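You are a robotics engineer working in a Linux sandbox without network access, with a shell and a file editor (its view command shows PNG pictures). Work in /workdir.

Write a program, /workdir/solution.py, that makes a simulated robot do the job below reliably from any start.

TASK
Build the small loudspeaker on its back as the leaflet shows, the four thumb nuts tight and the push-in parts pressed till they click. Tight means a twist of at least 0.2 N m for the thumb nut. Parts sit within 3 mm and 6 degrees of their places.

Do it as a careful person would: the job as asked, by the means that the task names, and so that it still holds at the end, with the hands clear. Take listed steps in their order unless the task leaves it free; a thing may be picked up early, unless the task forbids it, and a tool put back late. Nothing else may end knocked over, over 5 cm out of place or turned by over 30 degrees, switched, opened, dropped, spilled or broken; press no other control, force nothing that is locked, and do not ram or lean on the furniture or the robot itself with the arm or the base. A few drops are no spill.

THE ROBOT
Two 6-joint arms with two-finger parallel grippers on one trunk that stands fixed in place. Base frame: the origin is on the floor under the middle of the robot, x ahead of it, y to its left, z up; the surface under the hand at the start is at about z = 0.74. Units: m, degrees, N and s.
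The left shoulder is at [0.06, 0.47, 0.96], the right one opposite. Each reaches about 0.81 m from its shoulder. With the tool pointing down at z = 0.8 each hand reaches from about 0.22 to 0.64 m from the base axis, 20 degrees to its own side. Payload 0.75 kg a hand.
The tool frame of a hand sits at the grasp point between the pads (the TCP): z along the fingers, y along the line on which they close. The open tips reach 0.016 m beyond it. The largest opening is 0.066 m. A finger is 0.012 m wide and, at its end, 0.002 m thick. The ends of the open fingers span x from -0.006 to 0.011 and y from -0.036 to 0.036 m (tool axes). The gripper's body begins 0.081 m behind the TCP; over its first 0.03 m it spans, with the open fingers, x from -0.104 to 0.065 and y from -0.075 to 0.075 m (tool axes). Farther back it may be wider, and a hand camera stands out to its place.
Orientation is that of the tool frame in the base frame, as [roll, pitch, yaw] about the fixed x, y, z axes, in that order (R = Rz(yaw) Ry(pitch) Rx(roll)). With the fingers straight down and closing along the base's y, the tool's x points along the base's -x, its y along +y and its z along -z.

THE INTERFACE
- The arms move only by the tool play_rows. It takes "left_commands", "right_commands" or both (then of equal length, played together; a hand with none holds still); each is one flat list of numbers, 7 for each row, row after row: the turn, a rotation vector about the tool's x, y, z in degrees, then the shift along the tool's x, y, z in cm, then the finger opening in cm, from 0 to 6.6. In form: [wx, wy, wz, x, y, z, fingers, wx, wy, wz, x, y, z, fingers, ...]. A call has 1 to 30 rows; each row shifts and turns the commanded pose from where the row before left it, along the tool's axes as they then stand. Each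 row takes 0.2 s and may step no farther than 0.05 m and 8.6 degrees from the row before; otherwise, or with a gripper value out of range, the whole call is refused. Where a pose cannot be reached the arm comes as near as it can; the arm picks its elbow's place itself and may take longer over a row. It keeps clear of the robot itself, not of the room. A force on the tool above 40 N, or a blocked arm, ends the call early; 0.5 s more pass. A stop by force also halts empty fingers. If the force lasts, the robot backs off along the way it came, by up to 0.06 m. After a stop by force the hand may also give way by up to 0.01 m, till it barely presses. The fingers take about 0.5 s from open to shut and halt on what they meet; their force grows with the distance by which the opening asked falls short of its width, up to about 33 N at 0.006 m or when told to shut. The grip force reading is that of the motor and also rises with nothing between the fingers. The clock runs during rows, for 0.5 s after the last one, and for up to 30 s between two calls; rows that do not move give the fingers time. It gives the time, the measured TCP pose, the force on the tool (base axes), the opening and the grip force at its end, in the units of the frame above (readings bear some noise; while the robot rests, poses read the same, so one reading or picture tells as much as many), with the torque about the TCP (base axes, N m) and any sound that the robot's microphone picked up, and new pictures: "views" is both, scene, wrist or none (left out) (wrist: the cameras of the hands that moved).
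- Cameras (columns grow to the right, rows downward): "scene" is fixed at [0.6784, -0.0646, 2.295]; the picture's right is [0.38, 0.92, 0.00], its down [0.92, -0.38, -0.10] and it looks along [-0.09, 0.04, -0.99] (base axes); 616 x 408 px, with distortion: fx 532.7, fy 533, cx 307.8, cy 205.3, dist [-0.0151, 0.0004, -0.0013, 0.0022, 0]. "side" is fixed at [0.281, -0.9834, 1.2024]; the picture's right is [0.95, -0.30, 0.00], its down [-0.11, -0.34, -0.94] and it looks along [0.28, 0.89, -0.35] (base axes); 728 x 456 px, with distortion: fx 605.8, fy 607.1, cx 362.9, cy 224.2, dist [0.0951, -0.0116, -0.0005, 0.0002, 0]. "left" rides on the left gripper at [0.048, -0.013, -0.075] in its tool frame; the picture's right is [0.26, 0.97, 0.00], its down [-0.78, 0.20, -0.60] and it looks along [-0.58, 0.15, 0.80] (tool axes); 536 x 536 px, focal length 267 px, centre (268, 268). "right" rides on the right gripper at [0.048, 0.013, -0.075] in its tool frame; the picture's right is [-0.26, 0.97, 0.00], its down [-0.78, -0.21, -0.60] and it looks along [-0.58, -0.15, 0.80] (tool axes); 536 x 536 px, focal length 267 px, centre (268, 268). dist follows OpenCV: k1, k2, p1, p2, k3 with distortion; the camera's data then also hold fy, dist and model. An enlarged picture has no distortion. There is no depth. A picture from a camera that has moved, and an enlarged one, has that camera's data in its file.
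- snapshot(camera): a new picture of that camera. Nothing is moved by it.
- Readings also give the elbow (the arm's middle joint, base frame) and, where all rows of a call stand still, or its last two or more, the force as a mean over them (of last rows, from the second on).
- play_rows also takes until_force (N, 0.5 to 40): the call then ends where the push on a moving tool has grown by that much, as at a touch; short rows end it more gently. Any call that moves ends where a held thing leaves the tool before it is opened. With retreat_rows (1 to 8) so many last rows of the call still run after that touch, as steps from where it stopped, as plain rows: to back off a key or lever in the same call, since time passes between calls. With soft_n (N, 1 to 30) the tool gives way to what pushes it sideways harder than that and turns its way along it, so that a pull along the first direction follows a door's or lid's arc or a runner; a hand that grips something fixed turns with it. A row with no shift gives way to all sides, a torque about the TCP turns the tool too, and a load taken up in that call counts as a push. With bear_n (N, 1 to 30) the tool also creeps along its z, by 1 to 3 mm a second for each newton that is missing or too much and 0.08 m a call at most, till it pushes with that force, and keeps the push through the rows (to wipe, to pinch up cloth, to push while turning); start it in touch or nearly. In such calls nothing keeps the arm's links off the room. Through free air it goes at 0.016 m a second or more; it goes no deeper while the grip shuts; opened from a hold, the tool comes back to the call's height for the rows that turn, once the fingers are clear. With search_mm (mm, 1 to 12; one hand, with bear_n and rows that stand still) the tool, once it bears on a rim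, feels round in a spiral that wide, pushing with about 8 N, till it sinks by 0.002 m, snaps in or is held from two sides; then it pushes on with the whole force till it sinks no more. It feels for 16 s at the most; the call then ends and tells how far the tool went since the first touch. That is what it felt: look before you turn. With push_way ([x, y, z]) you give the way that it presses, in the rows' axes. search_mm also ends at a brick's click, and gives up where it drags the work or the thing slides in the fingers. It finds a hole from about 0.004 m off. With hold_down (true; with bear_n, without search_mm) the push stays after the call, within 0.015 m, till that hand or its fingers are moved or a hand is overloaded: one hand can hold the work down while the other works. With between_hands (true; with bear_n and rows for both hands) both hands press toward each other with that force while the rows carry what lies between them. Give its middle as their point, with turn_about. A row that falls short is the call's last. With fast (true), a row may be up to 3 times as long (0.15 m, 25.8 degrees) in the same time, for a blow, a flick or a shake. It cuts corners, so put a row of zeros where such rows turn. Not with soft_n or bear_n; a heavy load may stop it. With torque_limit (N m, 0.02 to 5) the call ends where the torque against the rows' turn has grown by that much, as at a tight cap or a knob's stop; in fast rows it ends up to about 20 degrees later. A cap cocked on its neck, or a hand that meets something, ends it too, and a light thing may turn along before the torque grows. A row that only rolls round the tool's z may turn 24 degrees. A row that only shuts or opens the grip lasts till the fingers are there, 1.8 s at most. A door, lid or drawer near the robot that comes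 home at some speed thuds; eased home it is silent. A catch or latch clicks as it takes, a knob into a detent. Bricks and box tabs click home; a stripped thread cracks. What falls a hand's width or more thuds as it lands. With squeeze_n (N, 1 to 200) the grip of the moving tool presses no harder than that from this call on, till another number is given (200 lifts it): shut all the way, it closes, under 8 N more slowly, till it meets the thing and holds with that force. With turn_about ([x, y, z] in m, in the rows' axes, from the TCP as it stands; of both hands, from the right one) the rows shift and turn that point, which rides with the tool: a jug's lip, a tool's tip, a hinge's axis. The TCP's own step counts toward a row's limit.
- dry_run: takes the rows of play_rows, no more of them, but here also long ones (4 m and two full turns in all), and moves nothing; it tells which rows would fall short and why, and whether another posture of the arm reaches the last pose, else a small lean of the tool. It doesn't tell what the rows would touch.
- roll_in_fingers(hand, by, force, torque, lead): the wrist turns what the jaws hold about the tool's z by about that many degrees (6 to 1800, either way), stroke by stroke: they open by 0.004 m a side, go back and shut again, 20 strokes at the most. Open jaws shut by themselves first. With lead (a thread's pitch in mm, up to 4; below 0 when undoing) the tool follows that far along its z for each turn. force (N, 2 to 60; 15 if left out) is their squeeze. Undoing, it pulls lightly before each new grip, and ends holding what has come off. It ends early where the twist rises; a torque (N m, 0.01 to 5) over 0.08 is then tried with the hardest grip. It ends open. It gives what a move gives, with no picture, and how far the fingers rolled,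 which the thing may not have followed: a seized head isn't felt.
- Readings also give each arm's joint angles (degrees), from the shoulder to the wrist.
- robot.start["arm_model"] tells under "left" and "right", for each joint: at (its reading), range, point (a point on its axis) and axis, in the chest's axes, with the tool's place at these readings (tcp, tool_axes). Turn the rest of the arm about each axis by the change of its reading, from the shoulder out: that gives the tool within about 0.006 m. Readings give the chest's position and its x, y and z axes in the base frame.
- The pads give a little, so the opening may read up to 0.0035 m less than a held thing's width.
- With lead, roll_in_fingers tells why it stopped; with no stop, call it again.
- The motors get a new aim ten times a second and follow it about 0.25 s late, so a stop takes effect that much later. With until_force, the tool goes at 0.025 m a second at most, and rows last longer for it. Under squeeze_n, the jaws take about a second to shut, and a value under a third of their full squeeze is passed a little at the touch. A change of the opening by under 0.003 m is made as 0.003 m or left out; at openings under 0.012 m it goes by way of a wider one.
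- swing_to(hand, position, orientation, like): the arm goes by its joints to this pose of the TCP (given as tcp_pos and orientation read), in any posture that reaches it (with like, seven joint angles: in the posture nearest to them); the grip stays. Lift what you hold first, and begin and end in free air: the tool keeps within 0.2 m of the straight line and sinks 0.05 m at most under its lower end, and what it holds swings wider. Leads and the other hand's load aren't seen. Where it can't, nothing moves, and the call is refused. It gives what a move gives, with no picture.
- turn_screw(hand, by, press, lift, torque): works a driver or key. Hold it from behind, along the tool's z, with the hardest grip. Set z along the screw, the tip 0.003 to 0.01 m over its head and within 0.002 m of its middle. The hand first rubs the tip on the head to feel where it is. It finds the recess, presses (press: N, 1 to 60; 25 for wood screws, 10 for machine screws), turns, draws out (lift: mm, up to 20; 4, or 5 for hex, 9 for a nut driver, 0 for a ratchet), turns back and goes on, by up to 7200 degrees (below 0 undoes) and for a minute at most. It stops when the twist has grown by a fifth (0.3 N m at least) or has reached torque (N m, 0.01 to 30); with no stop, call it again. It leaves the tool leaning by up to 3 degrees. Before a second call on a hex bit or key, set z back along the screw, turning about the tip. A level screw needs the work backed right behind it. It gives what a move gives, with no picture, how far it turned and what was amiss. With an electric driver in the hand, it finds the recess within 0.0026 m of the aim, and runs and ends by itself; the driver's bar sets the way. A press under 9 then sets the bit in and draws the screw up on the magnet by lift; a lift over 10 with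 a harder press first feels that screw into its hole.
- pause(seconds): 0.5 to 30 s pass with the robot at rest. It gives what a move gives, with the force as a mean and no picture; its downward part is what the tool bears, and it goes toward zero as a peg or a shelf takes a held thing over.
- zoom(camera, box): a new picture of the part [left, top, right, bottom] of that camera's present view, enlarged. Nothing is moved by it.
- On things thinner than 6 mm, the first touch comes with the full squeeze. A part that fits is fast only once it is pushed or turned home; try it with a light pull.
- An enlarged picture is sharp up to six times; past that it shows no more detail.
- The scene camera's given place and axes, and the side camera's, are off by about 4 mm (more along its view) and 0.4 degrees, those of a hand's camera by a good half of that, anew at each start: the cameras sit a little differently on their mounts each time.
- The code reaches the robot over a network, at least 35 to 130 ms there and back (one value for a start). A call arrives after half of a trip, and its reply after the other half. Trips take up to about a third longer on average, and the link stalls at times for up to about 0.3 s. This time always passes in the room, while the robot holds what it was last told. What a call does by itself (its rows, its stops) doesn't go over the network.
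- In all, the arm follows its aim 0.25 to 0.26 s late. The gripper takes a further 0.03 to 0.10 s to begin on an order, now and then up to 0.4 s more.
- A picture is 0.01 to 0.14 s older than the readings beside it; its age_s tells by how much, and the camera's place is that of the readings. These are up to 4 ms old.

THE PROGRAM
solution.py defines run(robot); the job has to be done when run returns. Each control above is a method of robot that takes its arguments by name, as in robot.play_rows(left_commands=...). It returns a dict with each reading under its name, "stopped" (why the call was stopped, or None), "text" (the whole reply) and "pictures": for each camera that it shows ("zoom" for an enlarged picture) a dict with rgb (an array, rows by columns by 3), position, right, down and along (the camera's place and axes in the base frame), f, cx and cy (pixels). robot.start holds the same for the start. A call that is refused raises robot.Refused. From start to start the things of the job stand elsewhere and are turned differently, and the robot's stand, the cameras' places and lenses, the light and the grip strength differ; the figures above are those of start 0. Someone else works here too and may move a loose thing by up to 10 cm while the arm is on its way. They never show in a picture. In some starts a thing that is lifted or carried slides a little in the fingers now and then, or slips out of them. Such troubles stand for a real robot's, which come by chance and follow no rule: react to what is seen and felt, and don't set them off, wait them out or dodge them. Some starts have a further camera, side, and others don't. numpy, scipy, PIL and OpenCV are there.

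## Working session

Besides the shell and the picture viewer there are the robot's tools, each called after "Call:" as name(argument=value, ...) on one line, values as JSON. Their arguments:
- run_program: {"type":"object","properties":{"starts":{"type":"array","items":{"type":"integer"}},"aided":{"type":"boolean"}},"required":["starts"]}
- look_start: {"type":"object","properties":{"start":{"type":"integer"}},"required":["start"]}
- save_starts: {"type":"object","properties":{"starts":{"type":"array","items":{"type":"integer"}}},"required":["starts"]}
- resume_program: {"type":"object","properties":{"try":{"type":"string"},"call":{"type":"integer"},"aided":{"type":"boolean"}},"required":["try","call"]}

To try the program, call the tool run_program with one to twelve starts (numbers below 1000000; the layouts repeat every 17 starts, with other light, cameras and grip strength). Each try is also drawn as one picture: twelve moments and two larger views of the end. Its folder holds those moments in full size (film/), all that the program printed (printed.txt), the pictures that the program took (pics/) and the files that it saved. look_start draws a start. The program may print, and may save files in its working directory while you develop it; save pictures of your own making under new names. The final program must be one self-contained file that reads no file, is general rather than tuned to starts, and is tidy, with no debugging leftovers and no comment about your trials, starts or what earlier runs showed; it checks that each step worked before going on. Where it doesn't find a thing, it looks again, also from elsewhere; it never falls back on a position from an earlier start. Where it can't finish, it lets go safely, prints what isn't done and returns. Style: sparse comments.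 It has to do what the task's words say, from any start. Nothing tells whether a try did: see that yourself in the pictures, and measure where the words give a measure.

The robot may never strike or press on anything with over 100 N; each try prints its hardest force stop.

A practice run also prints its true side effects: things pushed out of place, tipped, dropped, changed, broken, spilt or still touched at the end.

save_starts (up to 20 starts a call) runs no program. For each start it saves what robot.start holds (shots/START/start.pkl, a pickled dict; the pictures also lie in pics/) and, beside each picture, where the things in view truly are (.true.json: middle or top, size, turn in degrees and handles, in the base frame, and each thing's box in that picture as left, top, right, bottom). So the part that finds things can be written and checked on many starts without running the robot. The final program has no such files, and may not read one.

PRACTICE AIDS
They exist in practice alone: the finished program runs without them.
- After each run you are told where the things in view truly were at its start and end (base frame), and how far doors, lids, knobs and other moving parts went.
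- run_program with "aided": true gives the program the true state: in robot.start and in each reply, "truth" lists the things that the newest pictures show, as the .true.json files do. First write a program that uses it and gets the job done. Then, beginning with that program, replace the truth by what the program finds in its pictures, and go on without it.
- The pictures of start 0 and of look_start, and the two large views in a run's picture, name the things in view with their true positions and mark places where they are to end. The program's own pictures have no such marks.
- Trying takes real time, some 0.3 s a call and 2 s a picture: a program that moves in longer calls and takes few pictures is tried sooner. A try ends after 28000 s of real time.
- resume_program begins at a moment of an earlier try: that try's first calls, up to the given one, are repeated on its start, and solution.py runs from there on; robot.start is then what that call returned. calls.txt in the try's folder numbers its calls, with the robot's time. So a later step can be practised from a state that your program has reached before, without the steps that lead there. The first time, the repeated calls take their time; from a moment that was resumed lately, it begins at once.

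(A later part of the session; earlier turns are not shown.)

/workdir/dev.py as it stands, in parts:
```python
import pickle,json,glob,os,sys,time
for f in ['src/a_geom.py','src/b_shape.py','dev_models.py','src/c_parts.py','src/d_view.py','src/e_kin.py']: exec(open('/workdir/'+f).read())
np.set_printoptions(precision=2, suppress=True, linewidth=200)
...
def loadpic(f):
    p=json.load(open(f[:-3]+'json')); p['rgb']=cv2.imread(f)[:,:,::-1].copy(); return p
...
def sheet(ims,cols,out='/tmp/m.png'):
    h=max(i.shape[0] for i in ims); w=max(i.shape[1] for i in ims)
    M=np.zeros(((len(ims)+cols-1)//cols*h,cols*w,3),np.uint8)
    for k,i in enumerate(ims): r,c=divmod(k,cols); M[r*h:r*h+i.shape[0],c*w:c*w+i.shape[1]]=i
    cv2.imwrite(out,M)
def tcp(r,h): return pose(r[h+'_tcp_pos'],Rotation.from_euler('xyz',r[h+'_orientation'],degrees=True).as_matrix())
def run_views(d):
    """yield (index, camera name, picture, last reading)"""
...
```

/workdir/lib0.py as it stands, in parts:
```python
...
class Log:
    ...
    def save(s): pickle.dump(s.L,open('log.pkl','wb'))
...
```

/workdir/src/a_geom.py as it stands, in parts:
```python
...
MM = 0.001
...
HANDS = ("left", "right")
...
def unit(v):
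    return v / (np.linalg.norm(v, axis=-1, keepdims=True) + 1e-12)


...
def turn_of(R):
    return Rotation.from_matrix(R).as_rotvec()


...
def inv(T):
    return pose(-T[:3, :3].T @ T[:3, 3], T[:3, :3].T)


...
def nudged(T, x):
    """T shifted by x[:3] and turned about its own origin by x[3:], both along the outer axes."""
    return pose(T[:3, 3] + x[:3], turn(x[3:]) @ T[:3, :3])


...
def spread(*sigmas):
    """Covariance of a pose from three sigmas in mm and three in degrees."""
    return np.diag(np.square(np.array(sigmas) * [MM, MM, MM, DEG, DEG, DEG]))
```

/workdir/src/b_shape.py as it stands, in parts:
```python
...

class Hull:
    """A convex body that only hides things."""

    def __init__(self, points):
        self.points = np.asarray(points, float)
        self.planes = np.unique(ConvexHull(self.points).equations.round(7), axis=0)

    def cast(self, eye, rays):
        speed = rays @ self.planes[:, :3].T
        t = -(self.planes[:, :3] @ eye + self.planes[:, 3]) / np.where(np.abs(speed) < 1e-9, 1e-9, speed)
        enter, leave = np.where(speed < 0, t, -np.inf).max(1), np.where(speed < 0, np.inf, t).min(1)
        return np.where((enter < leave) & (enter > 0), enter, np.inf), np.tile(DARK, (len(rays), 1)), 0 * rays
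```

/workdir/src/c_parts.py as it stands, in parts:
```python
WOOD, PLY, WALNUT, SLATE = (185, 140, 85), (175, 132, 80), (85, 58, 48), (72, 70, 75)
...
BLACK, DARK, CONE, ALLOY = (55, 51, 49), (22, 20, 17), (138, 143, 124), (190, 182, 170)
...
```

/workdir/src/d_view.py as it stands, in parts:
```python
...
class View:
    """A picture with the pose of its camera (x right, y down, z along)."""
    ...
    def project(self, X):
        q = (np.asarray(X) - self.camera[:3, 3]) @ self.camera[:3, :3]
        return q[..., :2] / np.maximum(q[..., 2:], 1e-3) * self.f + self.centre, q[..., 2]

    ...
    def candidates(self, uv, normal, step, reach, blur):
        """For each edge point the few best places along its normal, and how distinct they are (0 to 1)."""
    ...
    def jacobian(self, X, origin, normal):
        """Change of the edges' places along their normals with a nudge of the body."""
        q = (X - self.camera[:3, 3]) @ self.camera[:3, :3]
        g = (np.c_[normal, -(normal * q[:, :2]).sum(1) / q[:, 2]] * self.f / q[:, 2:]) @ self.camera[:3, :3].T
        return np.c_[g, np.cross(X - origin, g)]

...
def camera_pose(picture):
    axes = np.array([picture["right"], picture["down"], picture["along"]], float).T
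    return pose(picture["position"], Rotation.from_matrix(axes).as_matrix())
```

View /tmp/m.png

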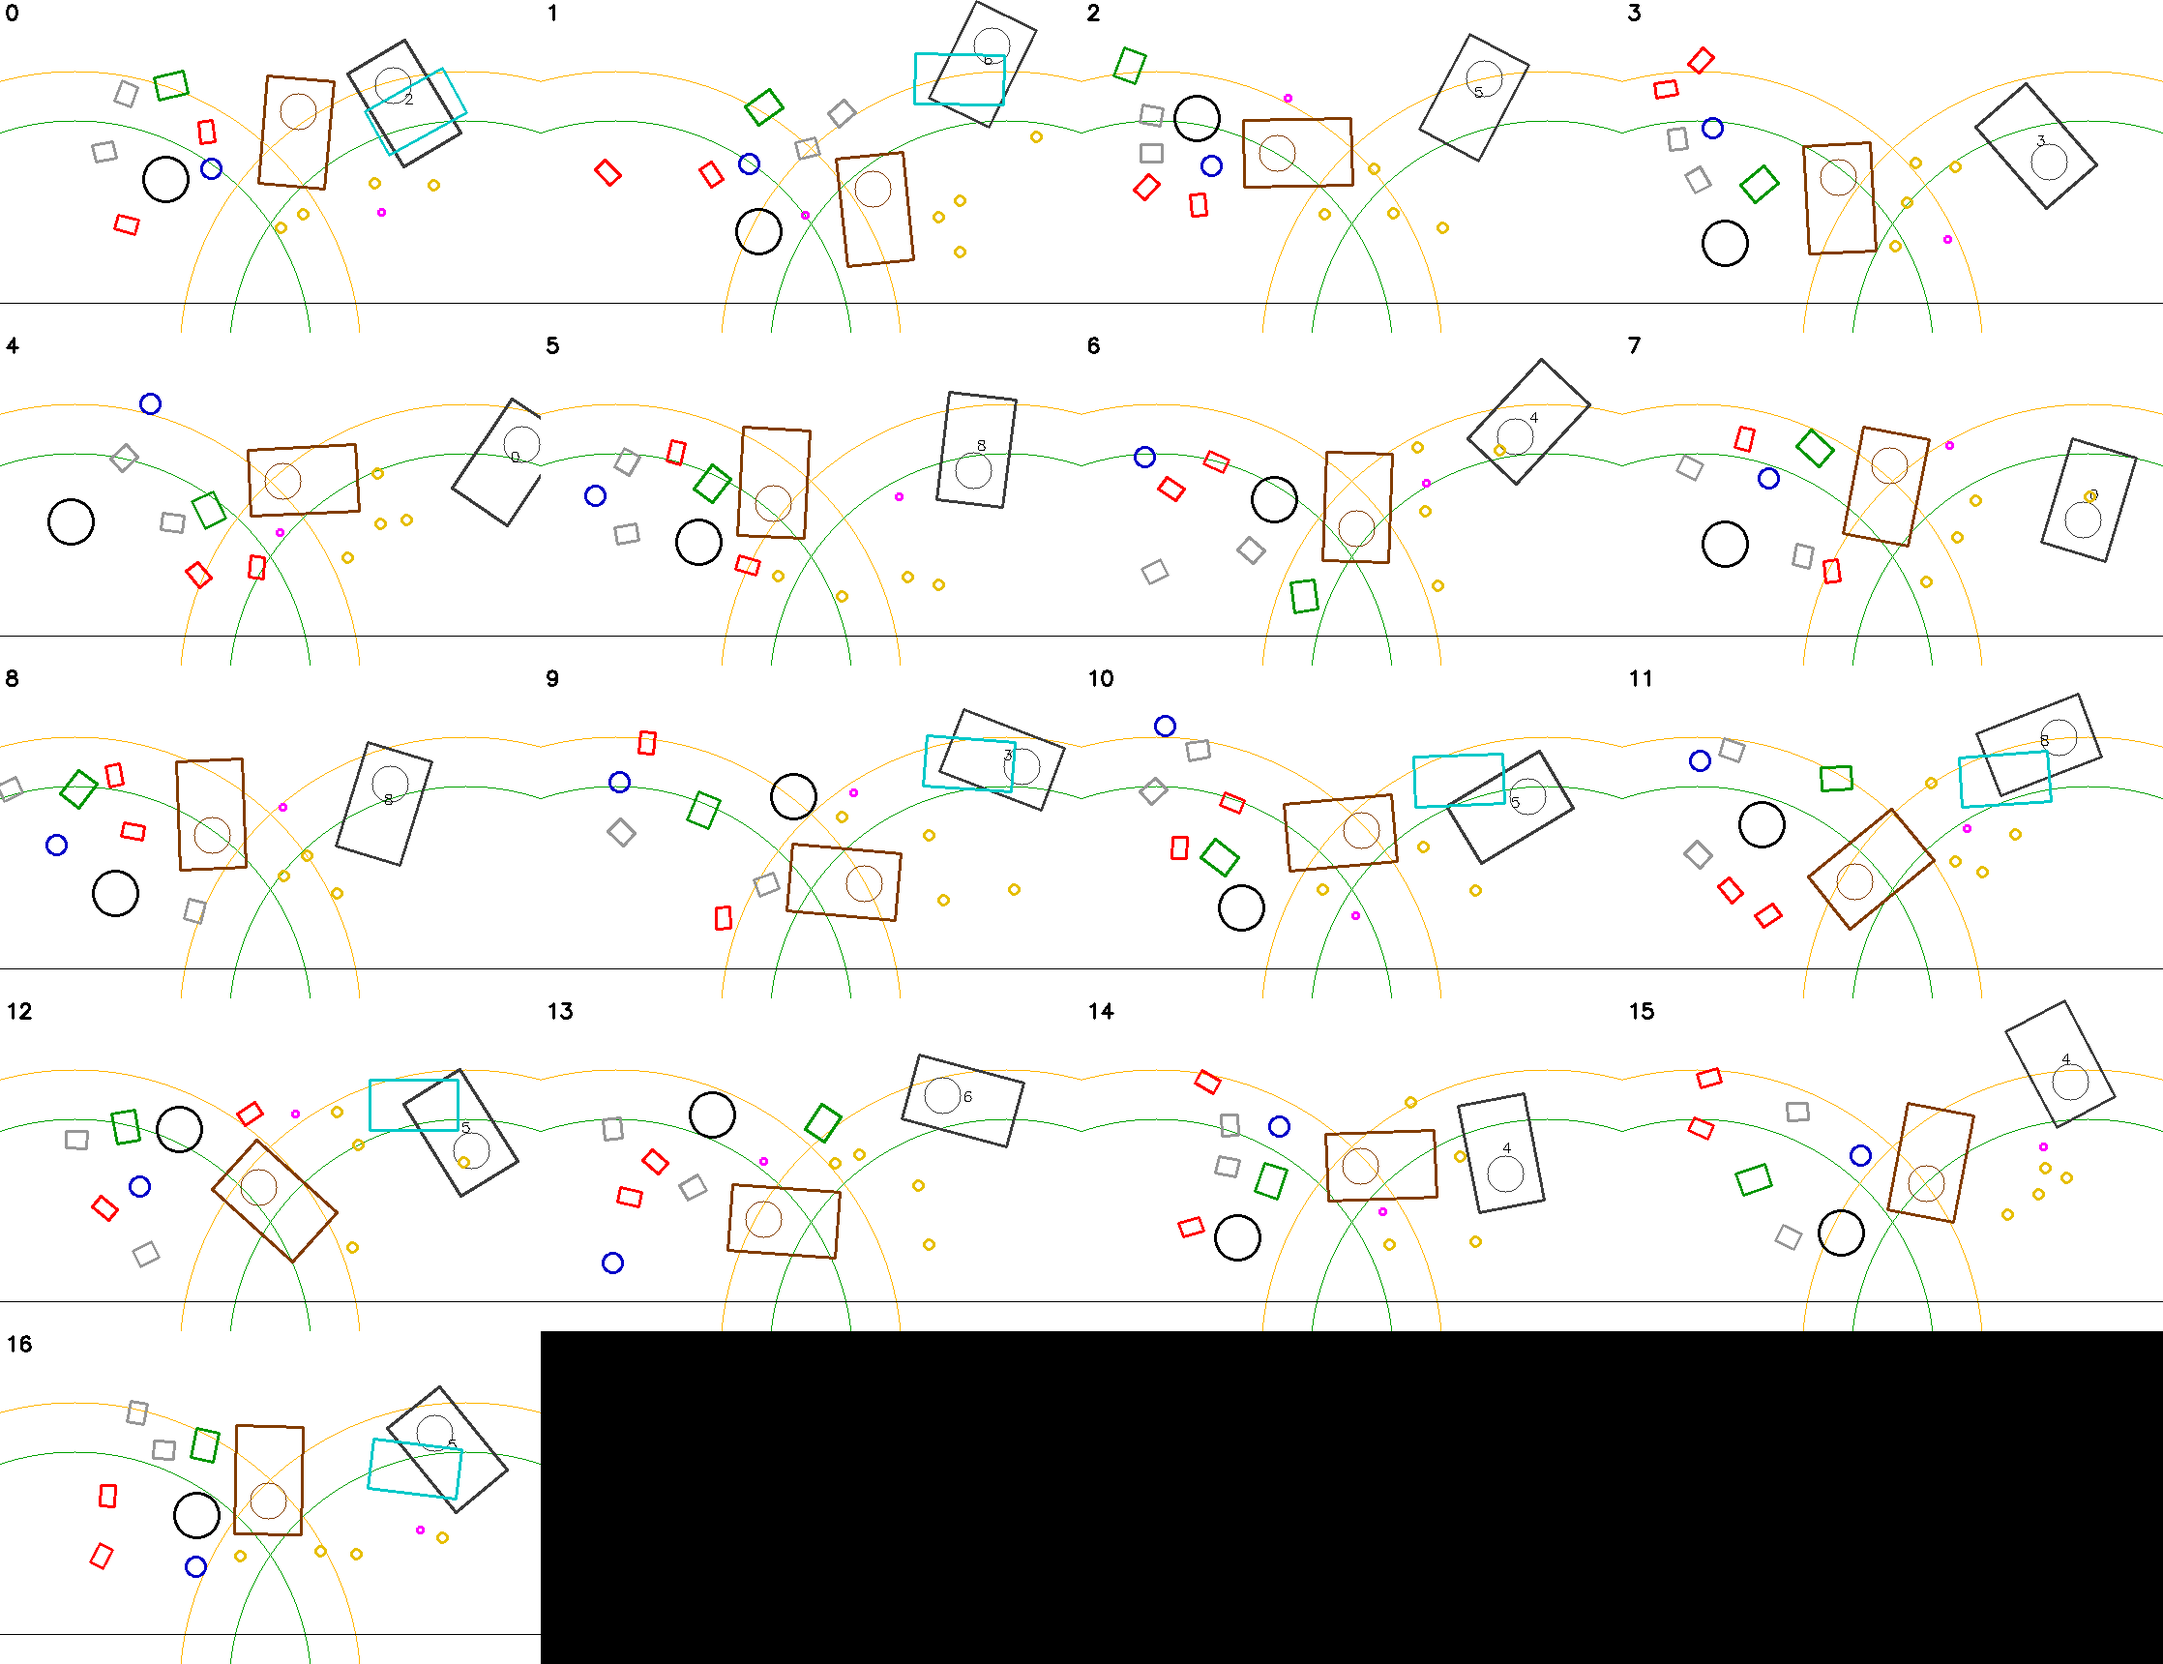

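```bash
cd /workdir && cat > t10.py <<'EOF'
exec(open('dev.py').read())
out=[]
for d in sorted(glob.glob('runs/*')):
    if not os.path.exists(d+'/log.pkl'): continue
    print(d,[(os.path.basename(f)[:3],c[0],round(r[c+'_finger_gap']*1000)) for i,c,f,r,r0 in run_views(d) if c in HANDS and 'zoom' not in f])
for s in (0,1,5,15):
    r=pickle.load(open(f'shots/{s}/start.pkl','rb'))
    print(r['chest position'],r['chest axes'],[ (inv(tcp(r,h))@camera_pose(r['pictures'][h]))[:3].round(4).tolist() for h in HANDS][0], r['pictures']['left']['f'])
print(r['arm_model']['left']); print(r.keys())
EOF
python3 t10.py; ls runs/00[235]*/pics
```

```text
runs/004_start1 [('000', 'r', 66), ('000', 'l', 66), ('005', 'r', 66), ('006', 'r', 66), ('009', 'r', 66), ('010', 'r', 66), ('012', 'r', 66), ('014', 'r', 66), ('017', 'r', 66), ('019', 'r', 66), ('021', 'r', 66), ('024', 'r', 66), ('026', 'r', 66), ('027', 'r', 66), ('030', 'r', 66), ('031', 'r', 66), ('033', 'r', 66), ('034', 'r', 66), ('035', 'r', 66), ('037', 'r', 66), ('039', 'r', 66), ('042', 'r', 66), ('044', 'r', 66), ('045', 'r', 66)]
runs/004_start13 [('000', 'r', 66), ('000', 'l', 66), ('005', 'l', 66), ('006', 'l', 66), ('009', 'l', 66), ('011', 'l', 66), ('012', 'l', 66), ('013', 'l', 66), ('015', 'l', 66), ('017', 'l', 66), ('020', 'l', 66), ('022', 'l', 66), ('023', 'l', 66), ('026', 'l', 66), ('028', 'l', 66), ('029', 'l', 66), ('031', 'l', 66), ('032', 'l', 66), ('035', 'l', 66), ('038', 'l', 66), ('039', 'l', 66), ('040', 'l', 66), ('042', 'l', 66), ('043', 'l', 66), ('047', 'r', 66), ('049', 'r', 66), ('050', 'r', 66), ('053', 'r', 66), ('054', 'r', 66), ('056', 'r', 66), ('057', 'r', 66), ('058', 'r', 66), ('060', 'r', 66), ('061', 'r', 66), ('062', 'r', 66), ('063', 'r', 66), ('064', 'r', 66), ('066', 'r', 66), ('067',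 'r', 66), ('068', 'r', 66), ('070', 'r', 66), ('071', 'r', 66), ('072', 'r', 66), ('073', 'r', 66), ('074', 'r', 66), ('076', 'r', 66)]
runs/004_start3 [('000', 'r', 66), ('000', 'l', 66), ('005', 'l', 66), ('006', 'l', 66), ('009', 'l', 66), ('011', 'l', 66), ('012', 'l', 66), ('013', 'l', 66), ('015', 'l', 66), ('017', 'l', 66), ('020', 'l', 66), ('022', 'l', 66), ('023', 'l', 66), ('026', 'l', 66), ('028', 'l', 66), ('029', 'l', 66), ('031', 'l', 66), ('032', 'l', 66), ('035', 'l', 66), ('038', 'l', 66), ('039', 'l', 66), ('040', 'l', 66), ('042', 'l', 66), ('043', 'l', 66)]
runs/006_start14 [('000', 'r', 66), ('000', 'l', 66), ('007', 'r', 66), ('009', 'r', 66), ('012', 'r', 66), ('015', 'l', 66), ('018', 'l', 66), ('020', 'l', 66), ('024', 'r', 66), ('026', 'r', 66), ('029', 'r', 66), ('032', 'l', 66), ('035', 'l', 66), ('037', 'l', 66), ('041', 'l', 66), ('043', 'l', 66), ('046', 'l', 66), ('049', 'l', 66), ('052', 'l', 66), ('054', 'l', 66), ('057', 'r', 66), ('060', 'r', 66), ('062', 'r', 66)]
runs/007_start13 [('000', 'r', 66), ('000', 'l', 66), ('053', 'l', 45), ('056', 'l', 12), ('063', 'l', 13)]
[0.0001, -0.0, 0.96] [[1.0, 0.0, 0.0], [0.0, 1.0, 0.0], [0.0, 0.0, 1.0]] [[0.2554, -0.7764, -0.5762, 0.0485], [0.9668, 0.2047, 0.1527, -0.0122], [-0.0006, -0.5961, 0.8029, -0.0753]] 267.4
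[0.0001, 0.0, 0.9601] [[1.0, 0.0, 0.0], [0.0, 1.0, 0.0], [0.0, 0.0, 1.0]] [[0.2571, -0.7754, -0.5768, 0.0484], [0.9664, 0.2061, 0.1537, -0.012], [-0.0003, -0.5969, 0.8023, -0.0753]] 267.4
[0.0003, 0.0, 0.96] [[1.0, 0.0, 0.0], [0.0, 1.0, 0.0], [0.0, 0.0, 1.0]] [[0.2532, -0.7764, -0.5772, 0.0482], [0.9674, 0.2027, 0.1517, -0.0127], [-0.0008, -0.5968, 0.8024, -0.0755]] 267.4
[-0.0, 0.0, 0.96] [[1.0, 0.0, 0.0], [0.0, 1.0, 0.0], [0.0, 0.0, 1.0]] [[0.2578, -0.7762, -0.5754, 0.048], [0.9662, 0.2063, 0.1546, -0.0134], [-0.0013, -0.5958, 0.8031, -0.0755]] 267.4
{'at': [53.89, 26.84, 0.0, 68.9, 0.05, 85.19, 53.77], 'range': [[-175.0, 175.0], [-104.0, 70.0], [0.0, 0.0], [2.0, 178.0], [-175.0, 175.0], [-105.0, 126.0], [-175.0, 175.0]], 'point': [[0.06, 0.47, -0.048], [0.06, 0.47, 0.0], [0.06, 0.47, 0.0], [0.1711, 0.3176, 0.2408], [0.2884, 0.1569, 0.2208], [0.3471, 0.0765, 0.2108], [0.346, 0.0778, 0.1061]], 'axis': [[0.0, 0.0, -1.0], [0.8079, 0.5893, 0.0], [0.0, 0.0, 0.0], [0.8079, 0.5893, 0.0], [-0.5864, 0.8038, 0.1], [0.8078, 0.5894, -0.0008], [0.0102, -0.0126, 0.9999]], 'slides': [False, False, False, False, False, False, False], 'tcp': [0.3451, 0.079, 0.0111], 'tool_axes': [[-1.0, 0.0012, 0.0094], [0.0013, 0.9999, 0.0126], [-0.0094, 0.0126, -0.9999]]}
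dict_keys(['stopped', 'text', 'time_s', 'left_tcp_pos', 'left_orientation', 'left_ft_force', 'left_ft_torque', 'left_finger_gap', 'left_grip_force', 'left_joint angles', 'left_elbow', 'right_tcp_pos', 'right_orientation', 'right_ft_force', 'right_ft_torque', 'right_finger_gap', 'right_grip_force', 'right_joint angles', 'right_elbow', 'chest position', 'chest axes', 'pictures', 'arm_model'])
runs/002_start0/pics:
000_left.json
000_left.png
000_right.json
000_right.png
000_scene.json
000_scene.png
000_side.json
000_side.png
001_zoom.json
001_zoom.png
002_zoom.json
002_zoom.png
003_zoom.json
003_zoom.png
004_zoom.json
004_zoom.png
005_zoom.json
005_zoom.png
006_zoom.json
006_zoom.png

runs/003_start0/pics:
000_left.json
000_left.png
000_right.json
000_right.png
000_scene.json
000_scene.png
000_side.json
000_side.png
007_left.json
007_left.png
008_zoom.json
008_zoom.png
009_zoom.json
009_zoom.png
010_zoom.json
010_zoom.png
011_zoom.json
011_zoom.png
012_zoom.json
012_zoom.png
013_zoom.json
013_zoom.png
014_zoom.json
014_zoom.png
015_zoom.json
015_zoom.png
016_zoom.json
016_zoom.png
017_zoom.json
017_zoom.png
018_zoom.json
018_zoom.png
019_zoom.json
019_zoom.png

runs/005_start7/pics:
000_left.json
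000_left.png
000_right.json
000_right.png
000_scene.json
000_scene.png
000_side.json
000_side.png
002_zoom.json
002_zoom.png
003_right.json
003_right.png
006_zoom.json
006_zoom.png
007_right.json
007_right.png
009_zoom.json
009_zoom.png
010_right.json
010_right.png
013_zoom.json
013_zoom.png
014_right.json
014_right.png
016_left.json
016_left.png
018_zoom.json
018_zoom.png
019_left.json
019_left.png
020_zoom.json
020_zoom.png
021_left.json
021_left.png
022_zoom.json
022_zoom.png
025_right.json
025_right.png
```

```bash
cd /workdir && cat lib0.py > solution.py && cat >> solution.py <<'EOF'
def run(robot):
    robot=Log(robot)
    for g in (4.5,2.5,0.8,0.0):
        rows=[0,0,0,0,0,0,g]*4
        r=robot.play_rows(left_commands=rows,right_commands=rows,views='wrist')
        if not r['pictures']:
            robot.snapshot(camera='left'); robot.snapshot(camera='right')
    robot.save()
EOF
```

```text
(no output)
```

Call:
run_program(starts=[1,4,7,9,13])

```text
start 1: the program ran to its end; ended at 6 s after 4 calls; force stops 0; side effects: none; picture: runs/008_start1/film.png
truly, at the start (base frame, m): speaker cabinet middle [0.416, -0.154, 0.785], turned -174.0 degrees; damping block middle [0.647, -0.074, 0.752], turned -49.0 degrees; damping block middle [0.563, 0.009, 0.752], turned -76.0 degrees; speaker baffle middle [0.765, -0.413, 0.763], turned 154.0 degrees; crossover board middle [0.662, 0.113, 0.752], turned 125.0 degrees; thumb nut middle [0.59, -0.542, 0.747], turned 21.0 degrees; thumb nut middle [0.437, -0.358, 0.747], turned -43.0 degrees; thumb nut middle [0.399, -0.308, 0.747], turned 98.0 degrees; thumb nut middle [0.314, -0.357, 0.747], turned 64.0 degrees; woofer middle [0.362, 0.126, 0.775], turned -42.0 degrees; tweeter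 middle [0.526, 0.15, 0.756], turned -110.0 degrees; bass vent middle [0.505, 0.489, 0.755], turned -136.0 degrees; bass vent middle [0.5, 0.239, 0.755], turned 34.0 degrees; level knob middle [0.403, 0.015, 0.749], turned 5.0 degrees; baffle rest middle [0.729, -0.357, 0.747], turned -91.0 degrees
truly, at the end (base frame, m): speaker cabinet middle [0.416, -0.154, 0.785], turned -174.0 degrees; damping block middle [0.647, -0.074, 0.752], turned -49.0 degrees; damping block middle [0.563, 0.009, 0.752], turned -76.0 degrees; speaker baffle middle [0.765, -0.413, 0.763], turned 154.0 degrees; crossover board middle [0.662, 0.113, 0.752], turned 125.0 degrees; thumb nut middle [0.59, -0.542, 0.747], turned 21.0 degrees; thumb nut middle [0.437, -0.358, 0.747], turned -43.0 degrees; thumb nut middle [0.399, -0.308, 0.747], turned 98.0 degrees; thumb nut middle [0.314, -0.357, 0.747], turned 64.0 degrees; woofer middle [0.362, 0.126, 0.775], turned -42.0 degrees; tweeter middle [0.526, 0.15, 0.756], turned -110.0 degrees; bass vent middle [0.505, 0.489, 0.755], turned -136.0 degrees; bass vent middle [0.5, 0.239, 0.755], turned 34.0 degrees; level knob middle [0.403, 0.015, 0.749], turned 5.0 degrees; baffle rest middle [0.729, -0.357, 0.747], turned -91.0 degrees

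start 4: the program ran to its end; ended at 7 s after 4 calls; force stops 0; side effects: none; picture: runs/008_start4/film.png
truly, at the start (base frame, m): speaker cabinet middle [0.565, -0.08, 0.785], turned -87.0 degrees; damping block middle [0.463, 0.235, 0.752], turned 83.0 degrees; damping block middle [0.619, 0.351, 0.752], turned -48.0 degrees; speaker baffle middle [0.609, -0.576, 0.752], turned 146.0 degrees; crossover board middle [0.494, 0.147, 0.752], turned -154.0 degrees; thumb nut middle [0.46, -0.264, 0.747], turned -83.0 degrees; thumb nut middle [0.38, -0.186, 0.747], turned 78.0 degrees; thumb nut middle [0.581, -0.259, 0.747], turned 27.0 degrees; thumb nut middle [0.47, -0.327, 0.747], turned 32.0 degrees; woofer middle [0.466, 0.479, 0.775], turned 28.0 degrees; tweeter middle [0.748, 0.288, 0.756], turned 0.0 degrees; bass vent middle [0.356, 0.032, 0.755], turned 175.0 degrees; bass vent middle [0.338, 0.172, 0.755], turned 40.0 degrees; level knob middle [0.44, -0.023, 0.749], turned 58.0 degrees
truly, at the end (base frame, m): speaker cabinet middle [0.565, -0.08, 0.785], turned -87.0 degrees; damping block middle [0.463, 0.235, 0.752], turned 83.0 degrees; damping block middle [0.619, 0.351, 0.752], turned -48.0 degrees; speaker baffle middle [0.609, -0.576, 0.752], turned 146.0 degrees; crossover board middle [0.494, 0.147, 0.752], turned -154.0 degrees; thumb nut middle [0.46, -0.264, 0.747], turned -83.0 degrees; thumb nut middle [0.38, -0.186, 0.747], turned 78.0 degrees; thumb nut middle [0.581, -0.259, 0.747], turned 27.0 degrees; thumb nut middle [0.47, -0.327, 0.747], turned 32.0 degrees; woofer middle [0.466, 0.479, 0.775], turned 28.0 degrees; tweeter middle [0.748, 0.288, 0.756], turned 0.0 degrees; bass vent middle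 [0.356, 0.032, 0.755], turned 175.0 degrees; bass vent middle [0.338, 0.172, 0.755], turned 40.0 degrees; level knob middle [0.44, -0.023, 0.749], turned 58.0 degrees

start 7: the program ran to its end; ended at 7 s after 4 calls; force stops 0; side effects: none; picture: runs/008_start7/film.png
truly, at the start (base frame, m): speaker cabinet middle [0.55, 0.016, 0.785], turned 169.0 degrees; damping block middle [0.596, 0.488, 0.752], turned 62.0 degrees; damping block middle [0.383, 0.215, 0.752], turned -12.0 degrees; speaker baffle middle [0.518, -0.472, 0.766], turned -17.0 degrees; crossover board middle [0.642, 0.186, 0.752], turned -132.0 degrees; thumb nut middle [0.517, -0.2, 0.747], turned -91.0 degrees; thumb nut middle [0.322, -0.081, 0.747], turned -80.0 degrees; thumb nut middle [0.428, -0.156, 0.747], turned 35.0 degrees; thumb nut middle [0.526, -0.475, 0.747], turned 103.0 degrees; woofer middle [0.412, 0.402, 0.775], turned -21.0 degrees; tweeter middle [0.569, 0.298, 0.756], turned 84.0 degrees; bass vent middle [0.665, 0.355, 0.755], turned 165.0 degrees; bass vent middle [0.347, 0.146, 0.755], turned -174.0 degrees; level knob middle [0.648, -0.137, 0.749], turned -5.0 degrees
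truly, at the end (base frame, m): speaker cabinet middle [0.55, 0.016, 0.785], turned 169.0 degrees; damping block middle [0.596, 0.488, 0.752], turned 62.0 degrees; damping block middle [0.383, 0.215, 0.752], turned -12.0 degrees; speaker baffle middle [0.518, -0.472, 0.766], turned -17.0 degrees; crossover board middle [0.642, 0.186, 0.752], turned -132.0 degrees; thumb nut middle [0.517, -0.2, 0.747], turned -91.0 degrees; thumb nut middle [0.322, -0.081, 0.747], turned -80.0 degrees; thumb nut middle [0.428, -0.156, 0.747], turned 35.0 degrees; thumb nut middle [0.526, -0.475, 0.747], turned 103.0 degrees; woofer middle [0.412, 0.402, 0.775], turned -21.0 degrees; tweeter middle [0.569, 0.298, 0.756], turned 84.0 degrees; bass vent middle [0.665, 0.355, 0.755], turned 165.0 degrees; bass vent middle [0.347, 0.146, 0.755], turned -174.0 degrees; level knob middle [0.648, -0.137, 0.749], turned -5.0 degrees

start 9: the program ran to its end; ended at 7 s after 4 calls; force stops 0; side effects: none; picture: runs/008_start9/film.png
truly, at the start (base frame, m): speaker cabinet middle [0.399, -0.079, 0.785], turned 85.0 degrees; damping block middle [0.394, 0.107, 0.752], turned -69.0 degrees; damping block middle [0.519, 0.455, 0.752], turned 46.0 degrees; speaker baffle middle [0.694, -0.46, 0.765], turned 69.0 degrees; crossover board middle [0.572, 0.258, 0.752], turned -22.0 degrees; thumb nut middle [0.555, -0.074, 0.747], turned 54.0 degrees; thumb nut middle [0.513, -0.283, 0.747], turned 57.0 degrees; thumb nut middle [0.357, -0.319, 0.747], turned 135.0 degrees; thumb nut middle [0.382, -0.488, 0.747], turned 175.0 degrees; woofer middle [0.606, 0.043, 0.775], turned -156.0 degrees; tweeter middle [0.64, 0.46, 0.756], turned 1.0 degrees; bass vent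 middle [0.734, 0.394, 0.755], turned 175.0 degrees; bass vent middle [0.313, 0.211, 0.755], turned 2.0 degrees; level knob middle [0.614, -0.103, 0.749], turned 90.0 degrees; baffle rest middle [0.683, -0.38, 0.747], turned -94.0 degrees
truly, at the end (base frame, m): speaker cabinet middle [0.399, -0.079, 0.785], turned 85.0 degrees; damping block middle [0.394, 0.107, 0.752], turned -69.0 degrees; damping block middle [0.519, 0.455, 0.752], turned 46.0 degrees; speaker baffle middle [0.694, -0.46, 0.765], turned 69.0 degrees; crossover board middle [0.572, 0.258, 0.752], turned -22.0 degrees; thumb nut middle [0.555, -0.074, 0.747], turned 54.0 degrees; thumb nut middle [0.513, -0.283, 0.747], turned 57.0 degrees; thumb nut middle [0.357, -0.319, 0.747], turned 135.0 degrees; thumb nut middle [0.382, -0.488, 0.747], turned 175.0 degrees; woofer middle [0.606, 0.043, 0.775], turned -156.0 degrees; tweeter middle [0.64, 0.46, 0.756], turned 1.0 degrees; bass vent middle [0.734, 0.394, 0.755], turned 175.0 degrees; bass vent middle [0.313, 0.211, 0.755], turned 2.0 degrees; level knob middle [0.614, -0.103, 0.749], turned 90.0 degrees; baffle rest middle [0.683, -0.38, 0.747], turned -94.0 degrees

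start 13: the program ran to its end; ended at 7 s after 4 calls; force stops 0; side effects: none; picture: runs/008_start13/film.png
truly, at the start (base frame, m): speaker cabinet middle [0.384, 0.065, 0.785], turned -94.0 degrees; damping block middle [0.606, 0.477, 0.752], turned -175.0 degrees; damping block middle [0.465, 0.284, 0.752], turned 119.0 degrees; speaker baffle middle [0.673, -0.365, 0.766], turned -105.0 degrees; crossover board middle [0.62, -0.029, 0.752], turned 146.0 degrees; thumb nut middle [0.471, -0.258, 0.747], turned 87.0 degrees; thumb nut middle [0.524, -0.057, 0.747], turned 16.0 degrees; thumb nut middle [0.545, -0.116, 0.747], turned -26.0 degrees; thumb nut middle [0.329, -0.284, 0.747], turned -35.0 degrees; woofer middle [0.639, 0.238, 0.775], turned -74.0 degrees; tweeter middle [0.285, 0.477, 0.756], turned -145.0 degrees; bass vent middle [0.527, 0.374, 0.755], turned -132.0 degrees; bass vent middle [0.442, 0.436, 0.755], turned 77.0 degrees; level knob middle [0.529, 0.114, 0.749], turned 157.0 degrees
truly, at the end (base frame, m): speaker cabinet middle [0.384, 0.065, 0.785], turned -94.0 degrees; damping block middle [0.606, 0.477, 0.752], turned -175.0 degrees; damping block middle [0.465, 0.284, 0.752], turned 119.0 degrees; speaker baffle middle [0.673, -0.365, 0.766], turned -105.0 degrees; crossover board middle [0.62, -0.029, 0.752], turned 146.0 degrees; thumb nut middle [0.471, -0.258, 0.747], turned 87.0 degrees; thumb nut middle [0.524, -0.057, 0.747], turned 16.0 degrees; thumb nut middle [0.545, -0.116, 0.747], turned -26.0 degrees; thumb nut middle [0.329, -0.284, 0.747], turned -35.0 degrees; woofer middle [0.639, 0.238, 0.775], turned -74.0 degrees; tweeter middle [0.285, 0.477, 0.756], turned -145.0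 degrees; bass vent middle [0.527, 0.374, 0.755], turned -132.0 degrees; bass vent middle [0.442, 0.436, 0.755], turned 77.0 degrees; level knob middle [0.529, 0.114, 0.749], turned 157.0 degrees
```

```bash
cd /workdir && cat > t10.py <<'EOF'
exec(open('dev.py').read())
ims=[]
for i,c,f,r,r0 in run_views('runs/008_start9'):
    if c=='left' :
        p=loadpic(f); im=(255*(p['rgb'][:,:,::-1]/255.)**.6).astype(np.uint8)
        ims.append(cv2.resize(im[130:536,60:466],None,fx=1.6,fy=1.6,interpolation=cv2.INTER_CUBIC)); print(f,r[c+'_finger_gap'])
sheet(ims[1:],2)
EOF
python3 t10.py
```

```text
runs/008_start9/pics/000_left.png 0.066
runs/008_start9/pics/001_left.png 0.0451
runs/008_start9/pics/002_left.png 0.0251
runs/008_start9/pics/003_left.png 0.0079
runs/008_start9/pics/005_left.png 0.0
```

View /tmp/m.png

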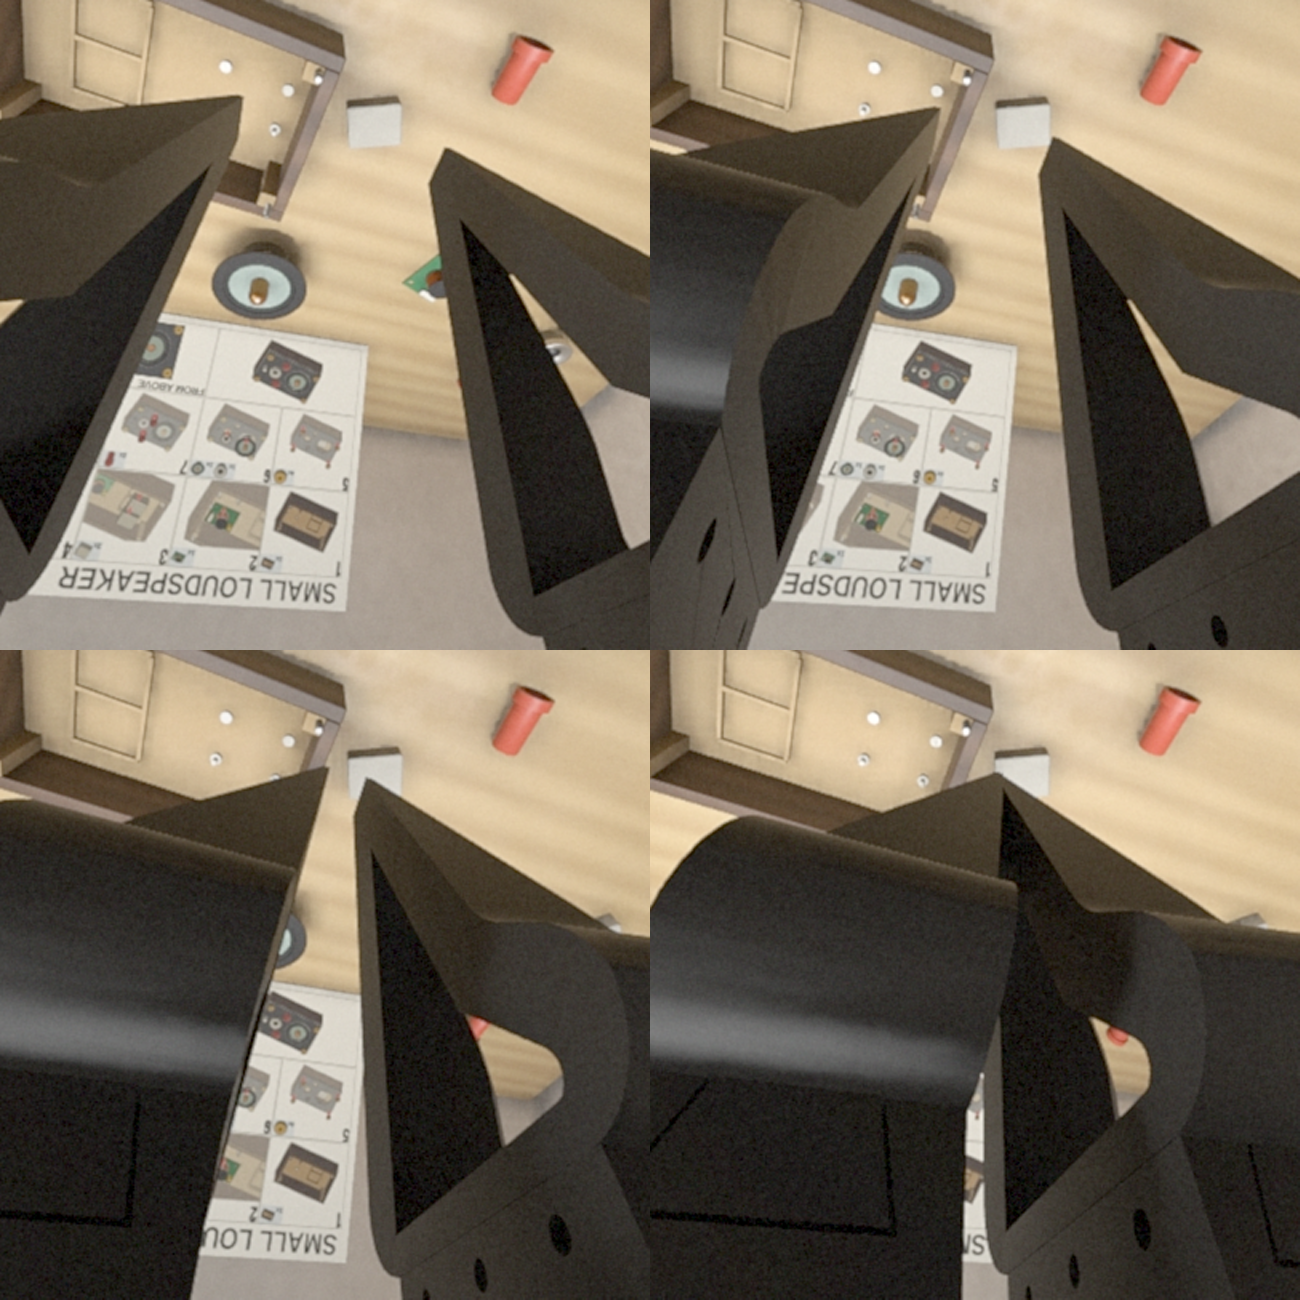

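```bash
cd /workdir && python3 - <<'EOF'
s=open('src/b_shape.py').read()
i=s.index('class Hull:')
s=s[:i]+'''class Wedge(Shape):
    """A dark convex body through rectangles (z, x range, y range), given in mm."""

    def __init__(self, *sections):
        super().__init__()
        self.corners = np.array([[(x, y, z) for x in xs for y in ys] for z, xs, ys in sections]) * MM
        self.planes = np.unique(ConvexHull(self.corners.reshape(-1, 3)).equations.round(7), axis=0)
        tip, back = self.corners[:2]
        self.lines = [np.r_[a, b] for a, b in zip([*tip, *tip], [*back, *tip[[1, 3, 0, 2]]])]

    def cast(self, eye, rays):
        speed = rays @ self.planes[:, :3].T
        t = -(self.planes[:, :3] @ eye + self.planes[:, 3]) / np.where(np.abs(speed) < 1e-9, 1e-9, speed)
        enter, leave = np.where(speed < 0, t, -np.inf).max(1), np.where(speed < 0, np.inf, t).min(1)
        return np.where((enter < leave) & (enter > 0), enter, np.inf), np.tile(BLACK, (len(rays), 1)), 0 * rays
'''
open('src/b_shape.py','w').write(s)
EOF
cat > t11.py <<'EOF'
exec(open('dev.py').read())
from scipy.optimize import least_squares
cams={}
for s in range(17):
    r=pickle.load(open(f'shots/{s}/start.pkl','rb'))
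    for h in HANDS: cams[s,h]=[(r['pictures'][h],.066)]
for s in (1,4,7,9,13):
    for i,c,f,r,r0 in run_views(f'runs/008_start{s}'):
        if c in HANDS and i>0 and r[c+'_finger_gap']>.02: cams[s,c].append((loadpic(f),r[c+'_finger_gap']))
M={h:np.mean([inv(tcp(r,h))@camera_pose(r['pictures'][h]) for r in [pickle.load(open(f'shots/{s}/start.pkl','rb')) for s in range(17)]],0) for h in HANDS}
for h in HANDS: M[h][:3,:3]=Rotation.from_matrix(M[h][:3,:3]).as_matrix(); print(h,M[h][:3,3]*1000,turn_of(M[h][:3,:3]).tolist())
par=np.array([16,-4,8,0,2,-14,19,2,16.]); par0=par.copy()
def lines(p,g):
    zt,x0,x1,y0,y1,X0,X1,Y0,Y1=p; out=[]
    for s in(-1,1):
        P=lambda x,y,z:np.array([x,s*(g*500+y),z])*MM
        out+=[(P(x1,y1,zt),P(X1,Y1,-20),P(0,5,-5)),(P(x1,y0,zt),P(x0,y0,zt),P(0,5,-5)),(P(x0,y0,zt),P(X0,Y0,-20),P(0,5,-5))]
    return out
ts=np.linspace(.1,.9,9)
def pts(p,g): return np.array([a+(b-a)*t for a,b,c in lines(p,g) for t in ts])
X={k:np.zeros(6) for k in cams}
W=np.linalg.inv(spread(2,2,2,.25,.25,.25))
for reach in (14,10,6,4,3,2,2):
    Hs=np.eye(9)*.1; gs=(par0-par)*.1; rms=[]
    for k,L in cams.items():
      for it in range(2):
        Js,Ks,ms,ws=[],[],[],[]
        for p,g in L:
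            v=View(p,nudged(M[k[1]],X[k])); P=pts(par,g); uv=v.project(P)[0]
            n=[]
            for a,b,c in lines(par,g):
                ua,ub,uc=v.project(np.array([a,b,c]))[0]; d=unit(ub-ua)[::-1]*(1,-1); n+=[d*np.sign(d@(ua-uc))]*len(ts)
            n=np.array(n); pl,di=v.candidates(uv,n,np.tile(unit(np.array(WOOD,float)),(len(n),1)),reach+1,.7)
            vote=di/(1+(pl/(reach*.5))**2)**2; j=vote.argmax(1); rows=np.arange(len(n)); 
            J=-v.jacobian(P,v.camera[:3,3],n); K=np.array([((pts(par+e,g)-P)*-J[:,:3]).sum(1) for e in np.eye(9)]).T
            Js.append(J);Ks.append(K);ms.append(pl[rows,j]);ws.append(vote[rows,j])
        J,K,m,w=np.vstack(Js),np.vstack(Ks),np.concatenate(ms),np.concatenate(ws)
        A=(J.T*w)@J+W; Ai=np.linalg.inv(A); b=J.T@(w*m)-W@X[k]; X[k]=X[k]+Ai@b
      B=(J.T*w)@K; Hs+=(K.T*w)@K-B.T@Ai@B; gs+=K.T@(w*m)-B.T@Ai@b; rms.append(np.median(np.abs(m)))
    par+=np.linalg.solve(Hs,gs); print(reach,par,np.mean(rms).round(2),np.max(rms).round(2))
A=np.array([X[k] for k in cams]); print(A.mean(0)*1000,A.std(0)*1000,np.abs(A).max(0)*1000)
ims=[]
for k in list(cams)[2:10]:
    p,g=cams[k][-1]; v=View(p,nudged(M[k[1]],X[k])); im=cv2.resize(p['rgb'][:,:,::-1],None,fx=2,fy=2)
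    for u in (v.project(pts(par,g))[0]+.5)*2-.5: cv2.circle(im,tuple(int(x) for x in u*16),20,(0,255,0),-1,cv2.LINE_AA,4)
    ims.append(im[300:760,130:930])
sheet(ims,2)
EOF
python3 t11.py
```

```text
left [ 47.65 -12.66 -75.45] [-0.5437250340356299, -0.41852865563443375, 1.264361099602856]
right [ 47.6   12.77 -75.05] [-0.4478390720158539, -0.5826226213366715, 1.7591236572033861]
14 [ 15.82  -1.51   7.78   0.12   5.06 -12.94  17.41   2.64  16.68] 1.96 3.14
10 [ 15.71  -1.12   8.23  -0.04   3.59 -13.15  16.11   3.09  18.05] 0.88 1.84
6 [ 15.55  -1.12   8.36  -0.08   2.93 -13.59  15.79   3.3   17.76] 0.3 1.18
4 [ 15.45  -1.13   8.42  -0.08   2.55 -13.75  15.78   3.38  17.43] 0.17 0.97
3 [ 15.3   -1.1    8.51  -0.08   2.36 -13.72  15.78   3.39  17.34] 0.15 0.91
2 [ 15.23  -1.07   8.55  -0.09   2.31 -13.69  15.78   3.39  17.34] 0.15 1.09
2 [ 15.17  -1.05   8.57  -0.09   2.31 -13.64  15.79   3.38  17.3 ] 0.14 1.02
[-0.03 -0.08  0.07 -0.32 -0.02  0.27] [1.63 1.37 2.08 1.31 0.89 2.13] [4.36 2.66 4.41 2.67 3.48 5.94]
```

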